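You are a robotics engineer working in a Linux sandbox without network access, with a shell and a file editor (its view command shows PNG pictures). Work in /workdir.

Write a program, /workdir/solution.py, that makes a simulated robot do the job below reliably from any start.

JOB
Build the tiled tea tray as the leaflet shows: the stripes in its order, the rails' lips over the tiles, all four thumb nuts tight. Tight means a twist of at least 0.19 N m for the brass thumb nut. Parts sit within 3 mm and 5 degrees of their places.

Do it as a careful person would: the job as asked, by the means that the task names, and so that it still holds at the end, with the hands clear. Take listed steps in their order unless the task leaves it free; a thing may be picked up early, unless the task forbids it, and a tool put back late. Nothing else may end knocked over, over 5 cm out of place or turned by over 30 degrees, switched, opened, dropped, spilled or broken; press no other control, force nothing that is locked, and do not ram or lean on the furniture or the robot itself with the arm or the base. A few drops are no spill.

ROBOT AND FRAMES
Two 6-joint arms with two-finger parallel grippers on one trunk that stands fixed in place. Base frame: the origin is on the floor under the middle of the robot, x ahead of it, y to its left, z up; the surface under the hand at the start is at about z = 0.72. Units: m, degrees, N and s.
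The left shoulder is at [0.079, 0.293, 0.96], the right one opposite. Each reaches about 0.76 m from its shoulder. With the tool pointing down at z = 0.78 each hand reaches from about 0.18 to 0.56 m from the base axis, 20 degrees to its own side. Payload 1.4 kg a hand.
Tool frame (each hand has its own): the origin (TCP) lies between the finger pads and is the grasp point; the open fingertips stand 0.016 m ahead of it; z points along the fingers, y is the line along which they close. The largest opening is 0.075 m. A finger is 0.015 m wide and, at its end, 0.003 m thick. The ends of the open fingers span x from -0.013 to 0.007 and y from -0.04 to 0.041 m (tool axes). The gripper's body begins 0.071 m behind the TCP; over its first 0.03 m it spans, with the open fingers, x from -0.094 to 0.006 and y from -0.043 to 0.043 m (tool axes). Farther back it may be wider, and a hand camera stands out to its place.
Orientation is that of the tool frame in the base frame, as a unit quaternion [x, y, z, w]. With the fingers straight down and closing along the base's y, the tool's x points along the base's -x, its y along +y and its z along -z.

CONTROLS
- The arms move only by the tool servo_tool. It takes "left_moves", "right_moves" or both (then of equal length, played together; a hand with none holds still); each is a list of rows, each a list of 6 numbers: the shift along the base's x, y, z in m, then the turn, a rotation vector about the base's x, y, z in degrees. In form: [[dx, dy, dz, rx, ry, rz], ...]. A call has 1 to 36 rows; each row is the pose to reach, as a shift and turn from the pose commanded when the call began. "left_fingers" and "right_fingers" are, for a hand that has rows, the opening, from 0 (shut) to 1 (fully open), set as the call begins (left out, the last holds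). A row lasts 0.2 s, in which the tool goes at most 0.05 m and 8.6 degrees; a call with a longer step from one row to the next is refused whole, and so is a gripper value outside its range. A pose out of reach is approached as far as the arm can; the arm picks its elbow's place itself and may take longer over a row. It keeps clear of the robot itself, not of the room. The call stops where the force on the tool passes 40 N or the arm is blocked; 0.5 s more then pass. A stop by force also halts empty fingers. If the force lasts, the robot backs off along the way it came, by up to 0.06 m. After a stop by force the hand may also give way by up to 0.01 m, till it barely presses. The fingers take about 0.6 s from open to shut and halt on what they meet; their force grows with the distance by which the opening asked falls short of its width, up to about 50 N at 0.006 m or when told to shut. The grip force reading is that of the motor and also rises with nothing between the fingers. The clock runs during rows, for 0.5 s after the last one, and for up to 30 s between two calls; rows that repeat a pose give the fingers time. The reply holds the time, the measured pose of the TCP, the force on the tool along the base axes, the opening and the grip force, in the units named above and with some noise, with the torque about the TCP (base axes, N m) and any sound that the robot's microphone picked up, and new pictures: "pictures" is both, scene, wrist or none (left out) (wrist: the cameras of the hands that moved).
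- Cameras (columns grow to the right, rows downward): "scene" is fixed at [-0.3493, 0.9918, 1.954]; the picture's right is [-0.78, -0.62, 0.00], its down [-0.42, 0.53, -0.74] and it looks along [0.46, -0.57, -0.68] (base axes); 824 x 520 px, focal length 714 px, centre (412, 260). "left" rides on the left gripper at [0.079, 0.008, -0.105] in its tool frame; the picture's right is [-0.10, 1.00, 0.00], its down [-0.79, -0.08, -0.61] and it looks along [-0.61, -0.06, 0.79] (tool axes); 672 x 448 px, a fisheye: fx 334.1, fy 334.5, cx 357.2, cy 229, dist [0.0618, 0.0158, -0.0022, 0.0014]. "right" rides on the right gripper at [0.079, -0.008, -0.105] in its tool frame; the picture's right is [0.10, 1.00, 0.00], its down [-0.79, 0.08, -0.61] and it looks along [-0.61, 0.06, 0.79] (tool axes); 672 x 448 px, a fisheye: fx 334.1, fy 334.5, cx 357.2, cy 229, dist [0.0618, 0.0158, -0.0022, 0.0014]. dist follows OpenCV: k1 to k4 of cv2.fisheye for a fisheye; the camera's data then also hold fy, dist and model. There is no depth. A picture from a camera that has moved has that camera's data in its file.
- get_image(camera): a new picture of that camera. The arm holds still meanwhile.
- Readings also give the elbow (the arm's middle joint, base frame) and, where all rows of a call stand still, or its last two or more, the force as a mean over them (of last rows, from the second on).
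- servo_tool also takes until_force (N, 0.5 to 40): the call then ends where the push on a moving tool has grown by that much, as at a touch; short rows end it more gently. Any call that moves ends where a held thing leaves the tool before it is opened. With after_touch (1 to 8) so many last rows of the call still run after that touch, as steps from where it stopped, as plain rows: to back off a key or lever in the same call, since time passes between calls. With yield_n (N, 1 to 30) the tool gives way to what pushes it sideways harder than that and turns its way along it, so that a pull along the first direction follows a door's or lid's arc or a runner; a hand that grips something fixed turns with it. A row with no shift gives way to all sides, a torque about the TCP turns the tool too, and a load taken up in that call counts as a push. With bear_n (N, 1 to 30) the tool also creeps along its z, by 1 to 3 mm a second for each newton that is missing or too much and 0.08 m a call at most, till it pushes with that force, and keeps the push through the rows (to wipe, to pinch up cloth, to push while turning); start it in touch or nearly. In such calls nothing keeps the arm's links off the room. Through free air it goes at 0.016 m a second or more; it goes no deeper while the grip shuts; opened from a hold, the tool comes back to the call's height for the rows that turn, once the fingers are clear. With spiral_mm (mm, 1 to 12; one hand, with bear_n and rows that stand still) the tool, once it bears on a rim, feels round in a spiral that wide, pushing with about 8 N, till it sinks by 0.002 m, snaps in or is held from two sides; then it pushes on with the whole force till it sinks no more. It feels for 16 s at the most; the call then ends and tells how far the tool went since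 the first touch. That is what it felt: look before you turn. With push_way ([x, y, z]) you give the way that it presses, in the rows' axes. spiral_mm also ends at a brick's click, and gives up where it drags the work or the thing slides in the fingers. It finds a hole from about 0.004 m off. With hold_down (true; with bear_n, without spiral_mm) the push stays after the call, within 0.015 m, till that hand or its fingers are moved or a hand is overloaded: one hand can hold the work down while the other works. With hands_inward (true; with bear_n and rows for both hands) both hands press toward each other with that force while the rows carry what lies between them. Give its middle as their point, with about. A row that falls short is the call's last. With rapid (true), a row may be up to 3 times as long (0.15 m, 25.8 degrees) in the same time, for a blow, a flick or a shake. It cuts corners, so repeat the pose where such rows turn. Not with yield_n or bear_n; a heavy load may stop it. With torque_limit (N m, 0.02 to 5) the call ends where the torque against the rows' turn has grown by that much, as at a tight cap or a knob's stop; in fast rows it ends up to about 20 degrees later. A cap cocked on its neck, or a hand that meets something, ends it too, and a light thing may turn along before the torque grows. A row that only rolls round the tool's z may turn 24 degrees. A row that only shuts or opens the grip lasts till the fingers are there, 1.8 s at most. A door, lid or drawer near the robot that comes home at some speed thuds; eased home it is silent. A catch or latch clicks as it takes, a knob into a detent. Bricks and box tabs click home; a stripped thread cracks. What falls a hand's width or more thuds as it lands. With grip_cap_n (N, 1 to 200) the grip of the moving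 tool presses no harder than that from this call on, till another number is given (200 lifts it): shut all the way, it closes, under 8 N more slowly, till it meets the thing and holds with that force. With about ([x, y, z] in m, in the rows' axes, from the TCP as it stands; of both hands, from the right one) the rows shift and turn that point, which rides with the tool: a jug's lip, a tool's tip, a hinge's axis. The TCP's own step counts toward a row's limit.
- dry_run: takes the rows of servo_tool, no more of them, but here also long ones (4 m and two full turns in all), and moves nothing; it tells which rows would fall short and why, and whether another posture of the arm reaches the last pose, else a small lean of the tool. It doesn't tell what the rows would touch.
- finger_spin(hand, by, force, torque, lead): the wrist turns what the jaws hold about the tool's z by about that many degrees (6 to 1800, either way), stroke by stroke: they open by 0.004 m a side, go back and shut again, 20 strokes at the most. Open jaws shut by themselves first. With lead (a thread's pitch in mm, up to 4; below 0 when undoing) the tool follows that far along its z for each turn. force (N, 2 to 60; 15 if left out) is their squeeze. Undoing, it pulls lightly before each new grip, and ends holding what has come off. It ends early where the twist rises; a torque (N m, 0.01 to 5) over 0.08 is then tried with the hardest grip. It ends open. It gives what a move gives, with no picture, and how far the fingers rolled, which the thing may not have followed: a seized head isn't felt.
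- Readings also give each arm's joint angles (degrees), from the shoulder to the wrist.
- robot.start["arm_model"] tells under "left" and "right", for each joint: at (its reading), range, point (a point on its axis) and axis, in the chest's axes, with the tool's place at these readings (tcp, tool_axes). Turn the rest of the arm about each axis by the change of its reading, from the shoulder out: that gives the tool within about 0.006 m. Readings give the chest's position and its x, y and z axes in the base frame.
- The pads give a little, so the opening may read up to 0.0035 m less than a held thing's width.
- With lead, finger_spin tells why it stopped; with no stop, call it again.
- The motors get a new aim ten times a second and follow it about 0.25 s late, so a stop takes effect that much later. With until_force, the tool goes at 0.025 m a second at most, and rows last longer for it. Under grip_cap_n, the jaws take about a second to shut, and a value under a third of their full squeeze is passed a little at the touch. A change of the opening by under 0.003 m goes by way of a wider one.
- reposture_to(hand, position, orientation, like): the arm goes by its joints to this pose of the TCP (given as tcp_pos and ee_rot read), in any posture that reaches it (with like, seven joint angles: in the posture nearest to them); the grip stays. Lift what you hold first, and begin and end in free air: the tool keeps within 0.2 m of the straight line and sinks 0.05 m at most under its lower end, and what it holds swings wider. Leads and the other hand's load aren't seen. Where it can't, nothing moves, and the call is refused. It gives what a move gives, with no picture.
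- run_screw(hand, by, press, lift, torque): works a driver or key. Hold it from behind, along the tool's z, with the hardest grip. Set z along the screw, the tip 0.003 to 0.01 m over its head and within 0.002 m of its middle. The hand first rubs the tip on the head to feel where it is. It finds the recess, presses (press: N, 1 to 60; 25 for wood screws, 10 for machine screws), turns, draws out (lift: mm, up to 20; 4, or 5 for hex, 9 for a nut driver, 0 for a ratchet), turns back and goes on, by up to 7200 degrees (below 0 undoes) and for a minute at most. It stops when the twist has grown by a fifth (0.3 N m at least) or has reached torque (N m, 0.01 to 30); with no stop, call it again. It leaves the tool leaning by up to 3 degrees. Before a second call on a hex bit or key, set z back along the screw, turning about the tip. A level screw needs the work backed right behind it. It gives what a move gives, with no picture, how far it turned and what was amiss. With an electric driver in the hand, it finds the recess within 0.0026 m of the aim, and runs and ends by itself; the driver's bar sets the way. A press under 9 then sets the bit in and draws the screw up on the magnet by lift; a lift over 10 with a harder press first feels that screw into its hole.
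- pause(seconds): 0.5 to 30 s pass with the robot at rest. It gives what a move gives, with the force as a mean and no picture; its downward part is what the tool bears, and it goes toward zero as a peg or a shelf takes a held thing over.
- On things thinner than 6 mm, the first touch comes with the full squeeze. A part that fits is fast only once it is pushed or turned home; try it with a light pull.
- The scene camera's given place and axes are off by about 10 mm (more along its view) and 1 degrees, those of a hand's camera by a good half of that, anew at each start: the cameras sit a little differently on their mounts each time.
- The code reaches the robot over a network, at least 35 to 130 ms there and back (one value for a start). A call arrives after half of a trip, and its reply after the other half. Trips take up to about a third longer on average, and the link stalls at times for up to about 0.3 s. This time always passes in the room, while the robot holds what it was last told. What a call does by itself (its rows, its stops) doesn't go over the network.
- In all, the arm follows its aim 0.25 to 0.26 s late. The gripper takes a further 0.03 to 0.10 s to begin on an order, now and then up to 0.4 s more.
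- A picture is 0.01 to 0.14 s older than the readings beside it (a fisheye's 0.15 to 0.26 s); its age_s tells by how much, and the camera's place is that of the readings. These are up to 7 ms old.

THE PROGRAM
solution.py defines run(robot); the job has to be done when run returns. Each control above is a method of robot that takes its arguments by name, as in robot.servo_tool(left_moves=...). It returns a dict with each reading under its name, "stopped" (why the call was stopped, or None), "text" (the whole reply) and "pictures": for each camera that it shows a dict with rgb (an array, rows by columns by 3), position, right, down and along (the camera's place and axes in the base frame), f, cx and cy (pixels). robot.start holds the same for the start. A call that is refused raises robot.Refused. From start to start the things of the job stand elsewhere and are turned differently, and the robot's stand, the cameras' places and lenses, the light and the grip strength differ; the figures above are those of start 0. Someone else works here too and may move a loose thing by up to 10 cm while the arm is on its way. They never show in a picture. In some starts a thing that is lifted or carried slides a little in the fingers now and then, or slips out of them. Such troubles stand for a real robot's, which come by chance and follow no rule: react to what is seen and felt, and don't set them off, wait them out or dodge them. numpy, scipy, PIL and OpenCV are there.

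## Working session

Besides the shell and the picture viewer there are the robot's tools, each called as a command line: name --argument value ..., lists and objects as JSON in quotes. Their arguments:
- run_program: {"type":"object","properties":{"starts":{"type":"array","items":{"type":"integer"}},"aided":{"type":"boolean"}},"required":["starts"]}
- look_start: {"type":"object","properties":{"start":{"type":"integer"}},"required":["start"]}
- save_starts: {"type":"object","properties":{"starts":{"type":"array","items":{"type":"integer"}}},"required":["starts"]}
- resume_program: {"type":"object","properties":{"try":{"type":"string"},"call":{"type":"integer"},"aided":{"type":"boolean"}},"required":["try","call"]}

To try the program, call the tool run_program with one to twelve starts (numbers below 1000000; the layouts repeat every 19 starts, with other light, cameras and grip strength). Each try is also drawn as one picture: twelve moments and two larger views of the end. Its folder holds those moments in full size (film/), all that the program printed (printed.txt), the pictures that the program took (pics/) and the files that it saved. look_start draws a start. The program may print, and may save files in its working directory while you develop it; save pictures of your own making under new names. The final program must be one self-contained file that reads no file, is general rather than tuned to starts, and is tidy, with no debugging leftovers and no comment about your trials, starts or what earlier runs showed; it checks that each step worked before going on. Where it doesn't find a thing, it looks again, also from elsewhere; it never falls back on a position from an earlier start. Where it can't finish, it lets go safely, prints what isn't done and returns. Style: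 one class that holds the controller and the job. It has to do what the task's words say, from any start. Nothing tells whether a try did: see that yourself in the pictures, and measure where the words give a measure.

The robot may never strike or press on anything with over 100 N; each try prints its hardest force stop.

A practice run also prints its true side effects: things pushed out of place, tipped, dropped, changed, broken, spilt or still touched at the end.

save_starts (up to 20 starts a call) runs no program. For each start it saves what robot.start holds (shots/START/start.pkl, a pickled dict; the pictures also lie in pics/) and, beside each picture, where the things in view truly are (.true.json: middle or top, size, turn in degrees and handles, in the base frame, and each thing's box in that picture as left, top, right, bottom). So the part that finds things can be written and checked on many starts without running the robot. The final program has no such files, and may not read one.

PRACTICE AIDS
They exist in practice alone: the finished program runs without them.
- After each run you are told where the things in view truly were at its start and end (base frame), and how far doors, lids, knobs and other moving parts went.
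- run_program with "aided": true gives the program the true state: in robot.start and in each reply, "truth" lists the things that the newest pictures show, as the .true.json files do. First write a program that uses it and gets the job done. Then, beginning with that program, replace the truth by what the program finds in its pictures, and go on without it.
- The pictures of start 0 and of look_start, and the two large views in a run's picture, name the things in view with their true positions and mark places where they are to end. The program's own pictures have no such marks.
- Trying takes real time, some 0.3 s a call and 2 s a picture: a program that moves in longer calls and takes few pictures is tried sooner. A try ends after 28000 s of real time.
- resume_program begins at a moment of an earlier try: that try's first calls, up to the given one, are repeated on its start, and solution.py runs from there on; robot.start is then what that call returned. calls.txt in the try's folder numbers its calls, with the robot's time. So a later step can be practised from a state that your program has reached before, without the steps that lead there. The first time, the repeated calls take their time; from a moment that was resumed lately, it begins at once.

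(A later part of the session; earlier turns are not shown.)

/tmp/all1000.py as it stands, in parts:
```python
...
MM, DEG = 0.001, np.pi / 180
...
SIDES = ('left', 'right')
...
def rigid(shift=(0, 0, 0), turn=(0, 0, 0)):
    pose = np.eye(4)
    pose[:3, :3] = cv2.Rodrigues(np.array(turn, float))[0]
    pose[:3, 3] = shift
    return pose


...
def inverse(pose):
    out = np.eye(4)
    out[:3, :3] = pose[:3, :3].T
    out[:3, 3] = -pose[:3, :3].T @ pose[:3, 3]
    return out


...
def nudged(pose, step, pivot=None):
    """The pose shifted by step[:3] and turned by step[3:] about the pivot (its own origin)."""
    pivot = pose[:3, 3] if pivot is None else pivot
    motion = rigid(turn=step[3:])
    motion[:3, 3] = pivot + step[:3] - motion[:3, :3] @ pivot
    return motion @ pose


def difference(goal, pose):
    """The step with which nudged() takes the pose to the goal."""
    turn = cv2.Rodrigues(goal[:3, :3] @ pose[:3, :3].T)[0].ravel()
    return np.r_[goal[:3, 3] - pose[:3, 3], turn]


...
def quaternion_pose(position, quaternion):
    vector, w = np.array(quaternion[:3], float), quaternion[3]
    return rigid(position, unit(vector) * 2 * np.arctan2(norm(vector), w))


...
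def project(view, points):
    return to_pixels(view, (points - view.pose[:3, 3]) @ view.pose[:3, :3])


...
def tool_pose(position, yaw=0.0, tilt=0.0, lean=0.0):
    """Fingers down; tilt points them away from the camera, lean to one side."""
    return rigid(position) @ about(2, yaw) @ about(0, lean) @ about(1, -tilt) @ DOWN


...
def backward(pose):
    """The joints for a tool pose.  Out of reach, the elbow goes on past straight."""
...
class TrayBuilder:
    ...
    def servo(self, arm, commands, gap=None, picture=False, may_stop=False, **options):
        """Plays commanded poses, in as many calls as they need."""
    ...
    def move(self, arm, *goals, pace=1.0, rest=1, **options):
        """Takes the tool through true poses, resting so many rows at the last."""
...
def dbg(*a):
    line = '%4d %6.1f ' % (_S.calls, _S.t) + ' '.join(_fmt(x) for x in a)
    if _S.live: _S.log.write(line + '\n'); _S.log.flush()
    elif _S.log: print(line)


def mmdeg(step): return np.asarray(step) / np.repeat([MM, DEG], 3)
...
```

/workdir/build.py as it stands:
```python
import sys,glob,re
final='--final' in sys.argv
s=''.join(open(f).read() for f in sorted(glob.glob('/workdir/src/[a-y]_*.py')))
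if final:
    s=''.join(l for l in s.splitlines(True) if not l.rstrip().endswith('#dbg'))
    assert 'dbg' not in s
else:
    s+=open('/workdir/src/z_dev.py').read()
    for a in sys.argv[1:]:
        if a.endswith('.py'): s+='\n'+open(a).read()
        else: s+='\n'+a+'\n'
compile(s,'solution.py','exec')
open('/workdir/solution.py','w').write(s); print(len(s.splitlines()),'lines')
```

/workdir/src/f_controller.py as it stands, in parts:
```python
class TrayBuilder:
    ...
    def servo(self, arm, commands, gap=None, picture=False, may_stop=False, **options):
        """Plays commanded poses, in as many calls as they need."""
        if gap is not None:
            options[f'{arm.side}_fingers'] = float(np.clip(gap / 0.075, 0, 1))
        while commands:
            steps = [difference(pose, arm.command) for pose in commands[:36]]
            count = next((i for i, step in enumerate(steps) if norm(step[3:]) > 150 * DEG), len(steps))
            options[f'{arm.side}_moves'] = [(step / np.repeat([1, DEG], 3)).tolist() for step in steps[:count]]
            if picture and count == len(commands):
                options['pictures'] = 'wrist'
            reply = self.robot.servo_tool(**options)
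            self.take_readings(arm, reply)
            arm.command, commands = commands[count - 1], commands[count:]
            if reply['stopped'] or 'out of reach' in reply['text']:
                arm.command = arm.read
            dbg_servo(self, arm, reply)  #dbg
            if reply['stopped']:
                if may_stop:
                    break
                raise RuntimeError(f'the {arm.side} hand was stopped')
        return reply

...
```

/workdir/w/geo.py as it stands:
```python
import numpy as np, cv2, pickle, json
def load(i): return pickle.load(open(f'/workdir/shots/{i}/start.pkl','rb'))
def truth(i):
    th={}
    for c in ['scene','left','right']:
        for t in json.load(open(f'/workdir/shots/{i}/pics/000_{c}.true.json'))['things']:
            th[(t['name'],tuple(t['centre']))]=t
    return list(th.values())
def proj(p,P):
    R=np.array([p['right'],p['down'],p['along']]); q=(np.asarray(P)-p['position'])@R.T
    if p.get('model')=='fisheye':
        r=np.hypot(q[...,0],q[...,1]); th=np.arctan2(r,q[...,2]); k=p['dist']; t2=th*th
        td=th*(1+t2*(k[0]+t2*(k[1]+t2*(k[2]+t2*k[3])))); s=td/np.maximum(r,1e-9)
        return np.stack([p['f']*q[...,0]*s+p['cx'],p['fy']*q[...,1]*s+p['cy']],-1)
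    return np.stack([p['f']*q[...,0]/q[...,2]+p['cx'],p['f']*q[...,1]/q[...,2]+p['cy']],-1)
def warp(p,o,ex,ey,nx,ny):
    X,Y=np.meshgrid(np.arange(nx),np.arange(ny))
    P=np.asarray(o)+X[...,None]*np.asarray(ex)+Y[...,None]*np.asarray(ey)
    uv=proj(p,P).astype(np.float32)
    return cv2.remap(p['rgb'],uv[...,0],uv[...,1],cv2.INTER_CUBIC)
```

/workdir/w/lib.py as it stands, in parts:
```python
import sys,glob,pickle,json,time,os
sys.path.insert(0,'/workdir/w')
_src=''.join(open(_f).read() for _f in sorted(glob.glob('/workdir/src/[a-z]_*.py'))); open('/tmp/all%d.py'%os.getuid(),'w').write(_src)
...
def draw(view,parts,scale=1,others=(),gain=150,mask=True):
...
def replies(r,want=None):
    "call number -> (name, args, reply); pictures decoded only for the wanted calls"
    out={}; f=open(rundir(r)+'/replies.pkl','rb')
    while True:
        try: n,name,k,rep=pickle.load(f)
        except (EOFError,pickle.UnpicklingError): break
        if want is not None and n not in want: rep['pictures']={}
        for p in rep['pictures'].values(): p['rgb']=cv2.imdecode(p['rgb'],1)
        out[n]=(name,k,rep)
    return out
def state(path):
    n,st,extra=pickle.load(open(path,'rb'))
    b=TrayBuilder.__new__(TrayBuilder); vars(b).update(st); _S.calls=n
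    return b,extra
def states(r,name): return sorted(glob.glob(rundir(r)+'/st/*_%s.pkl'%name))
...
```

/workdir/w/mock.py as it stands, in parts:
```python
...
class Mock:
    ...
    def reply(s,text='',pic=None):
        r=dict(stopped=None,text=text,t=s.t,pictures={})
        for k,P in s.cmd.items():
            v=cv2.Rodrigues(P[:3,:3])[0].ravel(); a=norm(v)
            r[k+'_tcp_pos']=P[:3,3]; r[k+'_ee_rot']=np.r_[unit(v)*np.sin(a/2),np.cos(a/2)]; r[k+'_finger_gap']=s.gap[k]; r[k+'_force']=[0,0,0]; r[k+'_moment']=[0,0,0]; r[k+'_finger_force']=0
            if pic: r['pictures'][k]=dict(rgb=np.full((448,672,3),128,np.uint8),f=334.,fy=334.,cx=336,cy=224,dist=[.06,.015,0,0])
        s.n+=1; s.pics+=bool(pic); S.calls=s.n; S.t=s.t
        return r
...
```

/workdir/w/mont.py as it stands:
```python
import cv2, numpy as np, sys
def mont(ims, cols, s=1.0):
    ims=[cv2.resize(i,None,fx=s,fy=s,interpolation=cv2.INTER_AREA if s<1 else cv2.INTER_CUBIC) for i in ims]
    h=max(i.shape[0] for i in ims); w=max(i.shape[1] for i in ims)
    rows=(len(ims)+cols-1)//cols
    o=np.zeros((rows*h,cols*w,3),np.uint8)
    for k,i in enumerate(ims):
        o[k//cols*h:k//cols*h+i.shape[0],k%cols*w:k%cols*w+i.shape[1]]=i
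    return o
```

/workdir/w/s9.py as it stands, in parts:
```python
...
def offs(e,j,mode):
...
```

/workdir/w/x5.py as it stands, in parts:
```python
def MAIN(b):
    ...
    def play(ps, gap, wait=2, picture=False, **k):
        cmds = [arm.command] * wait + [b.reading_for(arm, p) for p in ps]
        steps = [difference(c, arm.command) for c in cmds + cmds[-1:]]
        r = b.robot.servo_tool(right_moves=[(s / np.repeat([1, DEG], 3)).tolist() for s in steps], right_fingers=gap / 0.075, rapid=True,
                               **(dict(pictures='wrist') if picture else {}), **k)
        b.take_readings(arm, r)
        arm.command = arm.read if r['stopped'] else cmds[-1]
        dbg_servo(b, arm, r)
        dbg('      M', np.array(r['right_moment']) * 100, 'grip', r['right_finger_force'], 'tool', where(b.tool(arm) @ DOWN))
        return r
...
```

```bash
cd /workdir && awk '$1>=141 && $1<=150' runs/009_start42/log.txt | cut -c1-175 | sed 's/board 0.*focus/focus/'; for s in 40 42 45 47 51; do grep " TILE " runs/009_start$s/log.txt | awk '{printf "%s ", $6} END{print ""}'; done
```

```text
 141  355.1    . l [349.7 -50.3 758.3 2.9] lag [0.7 -0.2 0.6 -0.1 0.2 0.1] F [3.5 -3.3 1.3] gap 14.9   PIC 
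 141  355.1 look [0.2 0.3 -0.3 0.1 -0.1 0.1] fix [2.0 2.1 -0.9] board 0:0.76/50 1:0.68/19 4:0.36/7 held 0.79 [-19.7 0.2 20.2] [-0.0 0.1 -0.1]
 141  355.1 line_up [0.9 -0.6 -0.8 -0.2 -0.1 0.0]
 142  356.4    . l [349.1 -50.3 758.7 2.7] lag [0.9 -0.8 0.2 -0.2 -0.1 -0.0] F [4.1 -3.5 -1.1] gap 14.9   PIC 
 142  356.4 board slid [-2.3 -2.4 0.0 -0.0 -0.0 -0.6]
 142  356.4 look [-1.3 -1.4 0.0 0.0 0.0 -0.3] fix [0.7 0.7 -0.9] board 0:0.78/50 1:0.69/19 4:0.35/7 held 0.79 [-19.7 0.2 20.1] [-0.0 0.1 -0.1]
 142  356.4 line_up [0.6 -0.2 -0.3 -0.1 -0.2 0.0]
 143  357.7    . l [349.1 -49.9 758.6 2.9] lag [0.9 -0.4 0.1 -0.3 -0.1 0.1] F [2.6 -2.6 0.3] gap 21.8    
 144  359.3    . l [349.0 -50.0 782.2 2.7] lag [-0.3 -0.5 -2.4 0.1 0.1 -0.1] F [1.0 0.1 -1.2] gap 21.8   PIC 
 144  359.3 look [-0.4 -0.2 -0.3 0.1 0.0 -0.1] fix [0.2 0.4 -1.2] focus 0.88 [358.7 -50.5 730.0 -0.9] tilt 0.00
 144  359.3 TILE 9 drop 7.94 merit 0.88 [-0.4 -0.2 0.0 0.0 0.0 0.2]
 144  359.3 PLAN tile-white [544.3 129.6 720.0 68.2] left cost 0.77 off -20.00 rot [0.0 0.0 0.0] spot None
 145  364.8    . l [554.7 157.5 765.7 -107.6] lag [-0.3 0.3 0.7 0.2 -0.2 0.1] F [-1.9 0.0 0.9] gap 40.9   PIC 
 145  364.8 look [0.2 0.6 -0.5 0.1 0.0 -0.1] fix [0.2 0.6 -0.5] focus 0.86 [544.3 129.6 720.0 68.2] tilt 0.00
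 146  366.5    . l [554.6 157.5 740.6 -107.5] lag [-0.1 1.1 1.1 0.3 -0.2 0.1] F [-0.1 -0.3 1.5] gap 40.9    
 147  367.5    . l [554.9 156.2 739.1 -107.5] lag [0.1 0.9 0.7 0.1 -0.1 0.2] F [-4.7 2.0 0.3] gap 40.9    
 148  368.8    . l [554.0 156.2 737.8 -107.5] lag [-0.8 0.9 -0.6 0.1 -0.1 0.2] F [6.0 -2.1 0.1] gap 29.1    
 148  368.8 gripped tile-white gap 29.10 of 30.00
 149  370.0    . l [553.1 156.8 750.3 -107.5] lag [-1.0 0.5 -2.5 0.1 0.2 -0.0] F [0.9 0.3 -2.2] gap 29.1    
 150  375.4    . l [349.9 -74.1 769.9 2.9] lag [0.6 0.7 -0.3 -0.3 0.3 -0.1] F [0.3 1.3 1.0] gap 29.1   PIC 
 150  375.4 look [-1.0 -0.6 -0.9 0.2 -0.2 -0.3] fix [-1.0 -0.6 -0.9] board 0:0.78/48 1:0.41/13 4:0.30/7 held 0.80 [19.3 -0.1 18.6] [-0.0 0.6 -0.1]
6.93 7.80 8.03 7.12 7.07 6.81 6.55 7.03 6.41 7.15 7.98 7.44 
7.07 6.98 7.22 7.38 6.96 7.04 7.21 6.33 6.70 7.94 9.48 
7.40 7.36 7.89 7.17 6.05 5.53 8.29 7.22 8.24 6.07 7.63 7.62 
7.16 7.49 7.36 5.56 7.32 6.84 6.79 4.32 7.39 4.16 6.78 4.56 
6.13 6.58 6.66 6.74 6.48 7.08 6.29 6.11 8.78 7.83 7.41 7.51 
```

```bash
cd /workdir && cat > w/l1.py <<'E'
from lib import *
for run in sys.argv[1:]:
    R=replies(run,[]); cmd={}; D={s:[] for s in SIDES}; last={s:np.zeros(6) for s in SIDES}
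    foot={'left':rigid((.06,.3,.96)),'right':rigid((.06,-.3,.96))}
    rd=lambda r,s: quaternion_pose(r[s+'_tcp_pos'],r[s+'_ee_rot'])
    for s in SIDES: cmd[s]=rd(R[0][2],s)
    for n in sorted(R)[1:]:
        name,k,r=R[n]
        if name!='servo_tool': break
        s='left' if 'left_moves' in k else 'right'
        P=[cmd[s]]+[nudged(cmd[s],np.array(m)*np.repeat([1,DEG],3)) for m in k[s+'_moves']]
        J=backward(inverse(foot[s])@np.array(P))/DEG
        for a,b in zip(J,J[1:]): last[s]=np.clip(last[s]+(b-a),-.3,.3)   # play operator on the command
        cmd[s]=P[-1]
        if r['stopped'] or 'out of reach' in r['text']: break
        jr=backward(inverse(foot[s])@rd(r,s))/DEG
        if J[-1][2]>30: D[s].append(np.r_[jr-J[-1],last[s]/.3,len(P)>5])
    for s in SIDES:
        d=np.array(D[s])
        if len(d)<25: continue
        out=[]
        for j in range(6):
            A=np.c_[np.ones(len(d)),d[:,6+j]]; c=np.linalg.lstsq(A,d[:,j],rcond=None)[0]
            out.append('%+.2f%+.2fs(%.2f>%.2f)'%(c[0],c[1],d[:,j].std(),(d[:,j]-A@c).std()))
        print(run,s,len(d),' '.join(out))
E
python w/l1.py 009_start45 009_start47 009_start40 009_start48 009_start41
```

```text
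009_start45 left 192 -0.05-0.01s(0.16>0.16) +0.04-0.23s(0.45>0.41) +0.02-0.14s(0.80>0.79) +0.03-0.14s(0.55>0.53) +0.04-0.18s(0.22>0.17) +0.04-0.08s(0.21>0.20)
009_start45 right 49 -0.03+0.03s(0.17>0.17) +0.02-0.16s(0.33>0.31) +0.06-0.17s(0.68>0.66) +0.00-0.24s(0.54>0.49) -0.04-0.09s(0.18>0.16) +0.01-0.09s(0.21>0.20)
009_start47 left 144 -0.04-0.05s(0.15>0.14) -0.03-0.08s(0.45>0.45) +0.19-0.04s(0.81>0.81) -0.10-0.08s(0.53>0.52) -0.03-0.10s(0.17>0.16) +0.02-0.10s(0.23>0.22)
009_start47 right 67 +0.01-0.03s(0.13>0.13) +0.05-0.15s(0.30>0.27) +0.01-0.16s(0.56>0.54) -0.01-0.16s(0.39>0.36) +0.05-0.17s(0.19>0.15) -0.07-0.10s(0.21>0.19)
009_start40 left 127 +0.03-0.04s(0.10>0.10) +0.05-0.15s(0.30>0.27) -0.06-0.05s(0.52>0.52) +0.04-0.15s(0.40>0.37) -0.03-0.13s(0.18>0.15) -0.01-0.15s(0.19>0.14)
009_start48 right 104 -0.01+0.01s(0.08>0.08) -0.15-0.16s(0.34>0.31) +0.35-0.07s(0.68>0.68) -0.12-0.15s(0.51>0.49) -0.01-0.14s(0.19>0.15) +0.02-0.12s(0.20>0.17)
009_start41 left 182 +0.01-0.02s(0.10>0.10) -0.10-0.11s(0.21>0.19) +0.12-0.15s(0.30>0.26) -0.08-0.28s(0.37>0.27) -0.09-0.12s(0.15>0.13) +0.03-0.11s(0.16>0.14)
009_start41 right 63 -0.01-0.04s(0.12>0.11) -0.03-0.13s(0.28>0.26) +0.15-0.11s(0.44>0.43) -0.12-0.15s(0.35>0.32) -0.03-0.11s(0.16>0.13) +0.04-0.08s(0.19>0.18)
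```

```bash
cd /workdir && cat > w/x6.py <<'E'
def MAIN(b):
    arm = b.arms['right']; start = int(_os.getcwd().split('start')[-1])
    P = tool_pose((0.46, -0.3, 0.86), 0, 8 * DEG)
    def show(tag): dbg('L', tag, np.round(mmdeg(difference(arm.read, P))[:3], 1), arm.force)
    def go(*offs, rest=1, **k):
        b.servo(arm, [rigid(np.array(o) * MM) @ P for o in offs] + [rigid(np.array(offs[-1]) * MM) @ P] * (rest - 1), **k)
    b.move(arm, P); show('arrive')
    for k in range(8): go((0, 0, 0)); show('hold')
    for rep in range(3):
        for name, o in (('y+', (0, 4, 4)), ('y-', (0, -4, 4)), ('x+', (4, 0, 4)), ('x-', (-4, 0, 4))):
            go(o, o, (0, 0, 4), (0, 0, 2), (0, 0, 0), rest=2); show(name)
            go((0, 0, 0), rest=4); show('   then')
    for y in (0.5, 1, 1.5, 2, 1.5, 1, .5, 0, -.5, -1): go((0, y, 0), rest=2); show('y=%.1f' % y)
    for x in (0.5, 1, 1.5, 2, 1.5, 1, .5, 0, -.5, -1): go((x, 0, 0), rest=2); show('x=%.1f' % x)
    for rep in range(4):
        go((9, 9, 0), (9, 9, 0))
        go(*[(a * s, a * s, a * s) for a in (3, 2.5, 2, 1.5, 1, .5) for s in (1, -1)], (0, 0, 0), rest=2); show('dither')
E
python build.py w/x6.py
```

```text
1882 lines
```

run_program --starts '[45]'

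```text
start 45: the program ran to its end; ended at 89 s after 61 calls; force stops 0; side effects: none; picture: runs/011_start45/film.png
truly, at the start (base frame, m): walnut base board middle [0.461, 0.008, 0.746], turned -89.0 degrees; wide white tile middle [0.65, 0.141, 0.725], turned 93.0 degrees; narrow grey tile middle [0.594, 0.208, 0.733], turned -90.0 degrees; wide white tile middle [0.593, 0.375, 0.733], turned -90.0 degrees; narrow black tile middle [0.593, 0.335, 0.733], turned -90.0 degrees; wide beige tile middle [0.593, 0.295, 0.733], turned -90.0 degrees; narrow black tile middle [0.438, 0.254, 0.733], turned -90.0 degrees; wide white tile middle [0.438, 0.214, 0.733], turned -90.0 degrees; narrow grey tile middle [0.592, 0.415, 0.733], turned -90.0 degrees; wide beige tile middle [0.437, 0.327, 0.733], turned -90.0 degrees; narrow grey tile middle [0.437, 0.287, 0.733], turned -90.0 degrees; wide white tile middle [0.437, 0.374, 0.733], turned -90.0 degrees; narrow black tile middle [0.436, 0.414, 0.733], turned -90.0 degrees; long rail middle [0.53, -0.23, 0.735], turned 0.0 degrees; handle bar middle [0.6, -0.353, 0.749], turned -90.0 degrees; long rail middle [0.53, -0.288, 0.735], turned 0.0 degrees
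truly, at the end (base frame, m): walnut base board middle [0.461, 0.008, 0.746], turned -89.0 degrees; wide white tile middle [0.65, 0.141, 0.725], turned 93.0 degrees; narrow grey tile middle [0.594, 0.208, 0.733], turned -90.0 degrees; wide white tile middle [0.593, 0.375, 0.733], turned -90.0 degrees; narrow black tile middle [0.593, 0.335, 0.733], turned -90.0 degrees; wide beige tile middle [0.593, 0.295, 0.733], turned -90.0 degrees; narrow black tile middle [0.438, 0.254, 0.733], turned -90.0 degrees; wide white tile middle [0.438, 0.214, 0.733], turned -90.0 degrees; narrow grey tile middle [0.592, 0.415, 0.733], turned -90.0 degrees; wide beige tile middle [0.437, 0.327, 0.733], turned -90.0 degrees; narrow grey tile middle [0.437, 0.287, 0.733], turned -90.0 degrees; wide white tile middle [0.437, 0.374, 0.733], turned -90.0 degrees; narrow black tile middle [0.436, 0.414, 0.733], turned -90.0 degrees; long rail middle [0.53, -0.23, 0.735], turned 0.0 degrees; handle bar middle [0.6, -0.353, 0.749], turned -90.0 degrees; long rail middle [0.53, -0.288, 0.735], turned 0.0 degrees
calls 61 t 88.8 wall 120 cpu 1
```

```bash
cd /workdir && grep " L " runs/011_start45/log.txt | cut -c6- | sed 's/ L / /' | paste - - | cut -c1-140
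```

```text
   2.3 arrive [-2.3 0.5 -0.5] [-3.2 0.6 -0.7]	   3.1 hold [-2.3 0.5 -0.4] [-2.3 -0.8 0.7]
   4.0 hold [-2.3 0.5 -0.5] [-1.9 0.2 0.9]	   4.8 hold [-2.2 0.5 -0.5] [-3.3 -0.2 0.3]
   5.7 hold [-2.2 0.5 -0.5] [-2.8 0.5 0.0]	   6.6 hold [-2.2 0.5 -0.5] [-1.1 -0.3 0.4]
   7.5 hold [-2.2 0.4 -0.5] [-1.7 0.6 0.3]	   8.3 hold [-2.2 0.4 -0.5] [-1.3 0.8 0.4]
   9.2 hold [-2.2 0.4 -0.5] [-2.2 -0.1 1.1]	  11.0 y+ [-0.4 1.0 0.6] [-0.5 0.3 0.0]
  12.5    then [-0.4 0.9 0.5] [-0.2 -0.8 -0.1]	  14.3 y- [0.7 -0.2 1.2] [-0.3 0.8 0.9]
  15.8    then [0.6 -0.2 1.2] [0.0 1.3 1.2]	  17.6 x+ [-0.7 0.3 0.1] [2.3 0.1 1.6]
  19.1    then [-0.7 0.3 0.1] [1.6 1.1 0.4]	  21.0 x- [0.1 0.2 0.5] [-3.2 -0.2 -0.1]
  22.4    then [0.1 0.2 0.5] [-2.7 0.5 -1.0]	  24.3 y+ [0.0 1.1 0.7] [2.5 0.0 -0.1]
  25.8    then [-0.1 1.1 0.7] [1.9 -0.3 0.5]	  27.6 y- [0.0 0.8 1.0] [-3.3 -0.4 0.4]
  29.1    then [0.1 0.8 1.0] [-2.6 -0.5 -0.1]	  30.9 x+ [0.7 0.5 -0.2] [0.3 -0.9 0.9]
  32.4    then [0.6 0.5 -0.3] [0.8 0.4 0.7]	  34.3 x- [-0.1 0.0 0.5] [-1.2 0.0 1.0]
  35.7    then [-0.2 0.0 0.4] [-0.8 1.0 1.2]	  37.6 y+ [-1.1 -0.2 0.6] [-2.1 0.9 0.3]
  39.0    then [-1.1 -0.1 0.7] [0.8 0.1 1.3]	  40.9 y- [0.2 -1.0 1.1] [-0.5 0.1 1.4]
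  42.4    then [0.1 -1.0 1.1] [-0.4 0.4 -0.1]	  44.2 x+ [0.1 -0.6 0.5] [1.3 -0.4 0.7]
  45.7    then [0.1 -0.6 0.5] [1.8 -0.7 -0.2]	  47.5 x- [-0.1 0.0 0.8] [-3.3 -0.2 -0.1]
  49.0    then [0.0 0.0 0.8] [-4.1 -1.4 0.2]	  50.1 y=0.5 [-0.3 0.1 0.2] [1.4 0.7 0.5]
  51.1 y=1.0 [0.4 1.0 0.9] [-3.0 -1.0 -1.0]	  52.3 y=1.5 [-0.1 1.6 0.2] [1.2 -0.9 0.6]
  53.4 y=2.0 [-0.1 1.6 0.2] [0.6 -0.6 0.4]	  54.4 y=1.5 [-0.1 1.1 -0.2] [-2.9 -0.5 -0.1]
  55.5 y=1.0 [0.2 0.8 0.2] [-2.7 0.1 0.8]	  56.5 y=0.5 [0.3 0.8 0.2] [-2.5 0.4 -0.4]
  57.6 y=0.0 [0.0 -0.3 -0.2] [0.9 -0.4 1.0]	  58.7 y=-0.5 [0.0 -0.3 -0.2] [0.6 -0.2 0.9]
  59.8 y=-1.0 [0.5 -0.5 0.2] [-2.2 0.9 0.8]	  60.8 x=0.5 [0.6 0.0 0.4] [-2.1 0.5 0.1]
  62.0 x=1.0 [1.7 0.4 1.0] [-3.2 0.0 -0.3]	  63.2 x=1.5 [1.7 0.4 1.0] [-3.2 -0.3 0.8]
  64.3 x=2.0 [2.4 -0.1 0.4] [-3.1 -0.3 -1.2]	  65.3 x=1.5 [2.5 -0.1 0.4] [-2.8 0.7 0.5]
  66.4 x=1.0 [2.5 -0.1 0.5] [-3.1 -0.1 -0.1]	  67.5 x=0.5 [-0.1 0.3 -0.8] [3.5 0.3 -0.4]
  68.5 x=0.0 [-0.1 0.3 -0.7] [3.0 -0.3 -0.6]	  69.6 x=-0.5 [-0.1 0.3 -0.7] [2.0 -0.5 -0.4]
  70.6 x=-1.0 [-1.3 0.0 -0.3] [2.7 -0.9 0.4]	  75.2 dither [0.0 0.1 0.6] [-0.8 0.6 -0.9]
  79.7 dither [-0.2 0.2 -0.8] [3.0 0.1 0.4]	  84.2 dither [1.1 -0.3 0.6] [-3.3 -0.3 -0.1]
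  88.8 dither [1.0 -0.2 0.9] [-2.5 0.0 0.3]	
```

```bash
cd /workdir; grep -n "TILE 7\|INSPECT" runs/009_start40/log.txt | head -2; python - <<'E'
import sys; sys.path.insert(0,'/workdir/w')
from lib import *
b,(views,)=state(states('009_start40','inspect')[0])
tiles=sorted([p for p in b.parts if p.kind=='tile'],key=lambda p:p.place[0,3])
ims=[]
for v in views[1:4]:
    c=project(v,tiles[7].pose[:3,3]).astype(int); x,y=np.clip(c[0]-140,0,392),np.clip(c[1]-130,0,208)
    ims.append(draw(v,[],2,mask=False,gain=120)[2*y:2*y+480,2*x:2*x+560])
R=replies('010_start48',[150,152,154,156])
for n,(x,y) in ((150,(300,160)),(152,(300,160)),(154,(260,160))):
    im=R[n][2]['pictures']['right']['rgb'][y:y+96,x:x+112,::-1]; ims.append(cv2.resize((255*(im/255)**.7).astype(np.uint8),None,fx=5,fy=5,interpolation=cv2.INTER_CUBIC))
cv2.imwrite('/workdir/w/a.png',mont(ims,3))
E
```

```text
281: 130  311.9 TILE 7 drop 7.03 merit 0.50 [0.5 -1.8 0.0 0.0 0.0 -0.1]
433: 203  493.2 INSPECT tile-beige 0.89 [-0.3 0.5 -0.4 -0.7 -0.0 -0.3]
```

View /workdir/w/a.png

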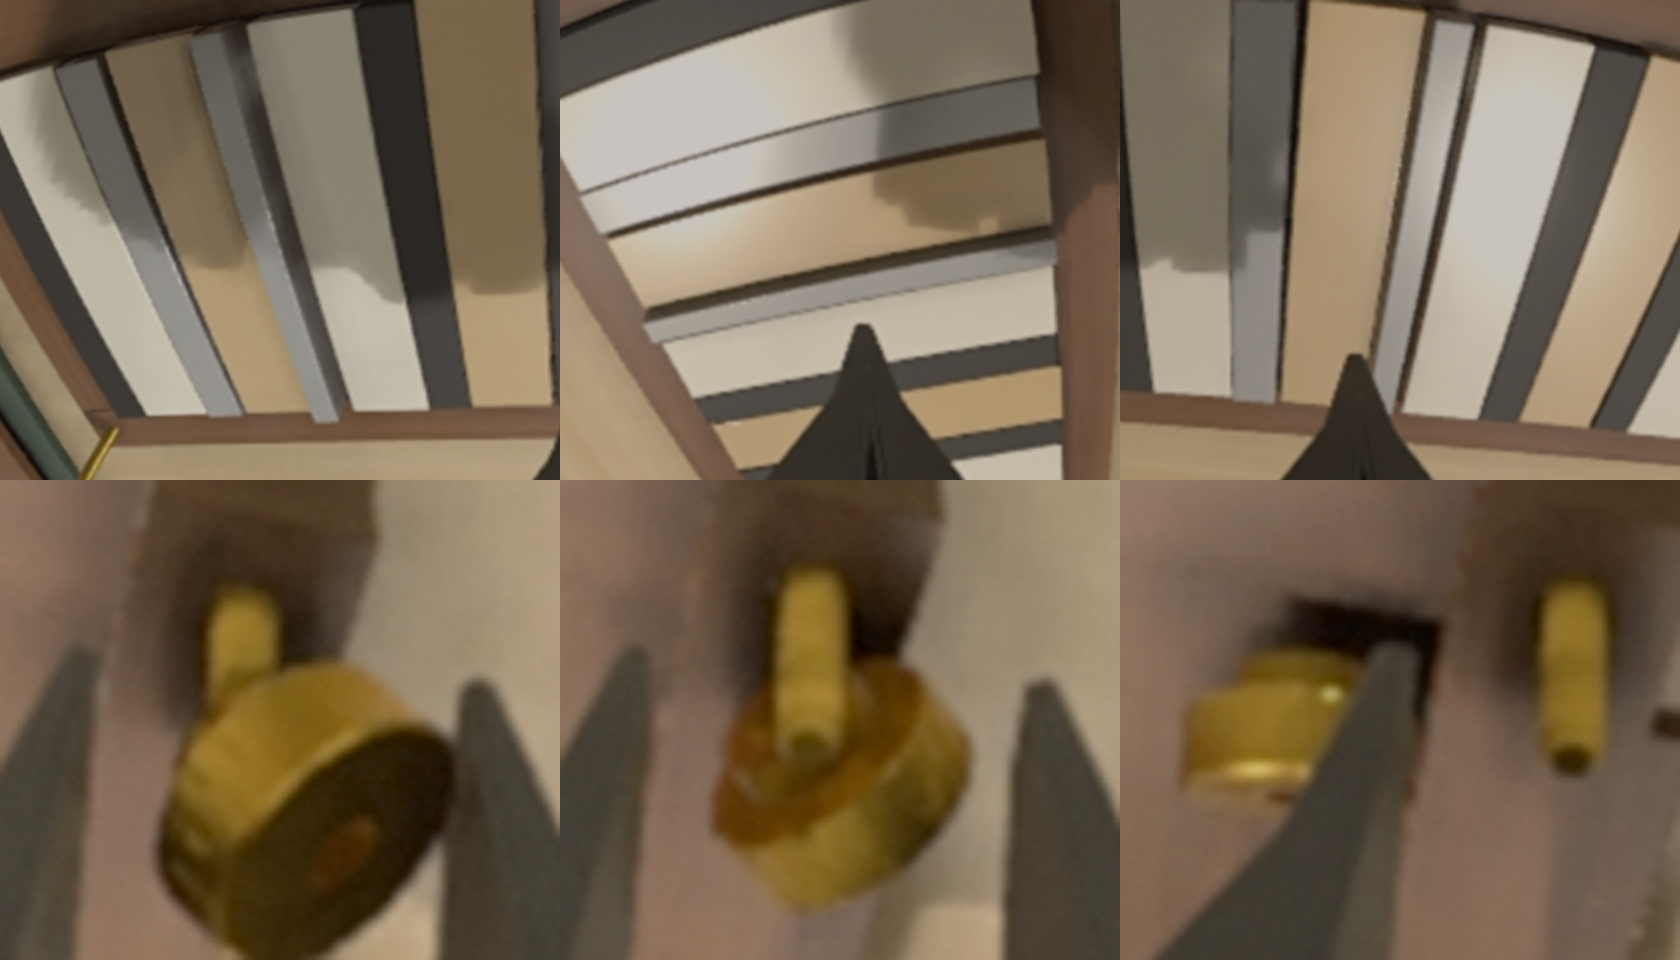

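```bash
cd /workdir && wc -l src/*.py
```

```text
   88 src/a_geometry.py
   93 src/b_kit.py
  339 src/c_vision.py
  105 src/d_arm.py
  332 src/e_search.py
  100 src/e_touch.py
  258 src/f_controller.py
  260 src/g_handling.py
  188 src/h_job.py
  101 src/z_dev.py
 1864 total
```

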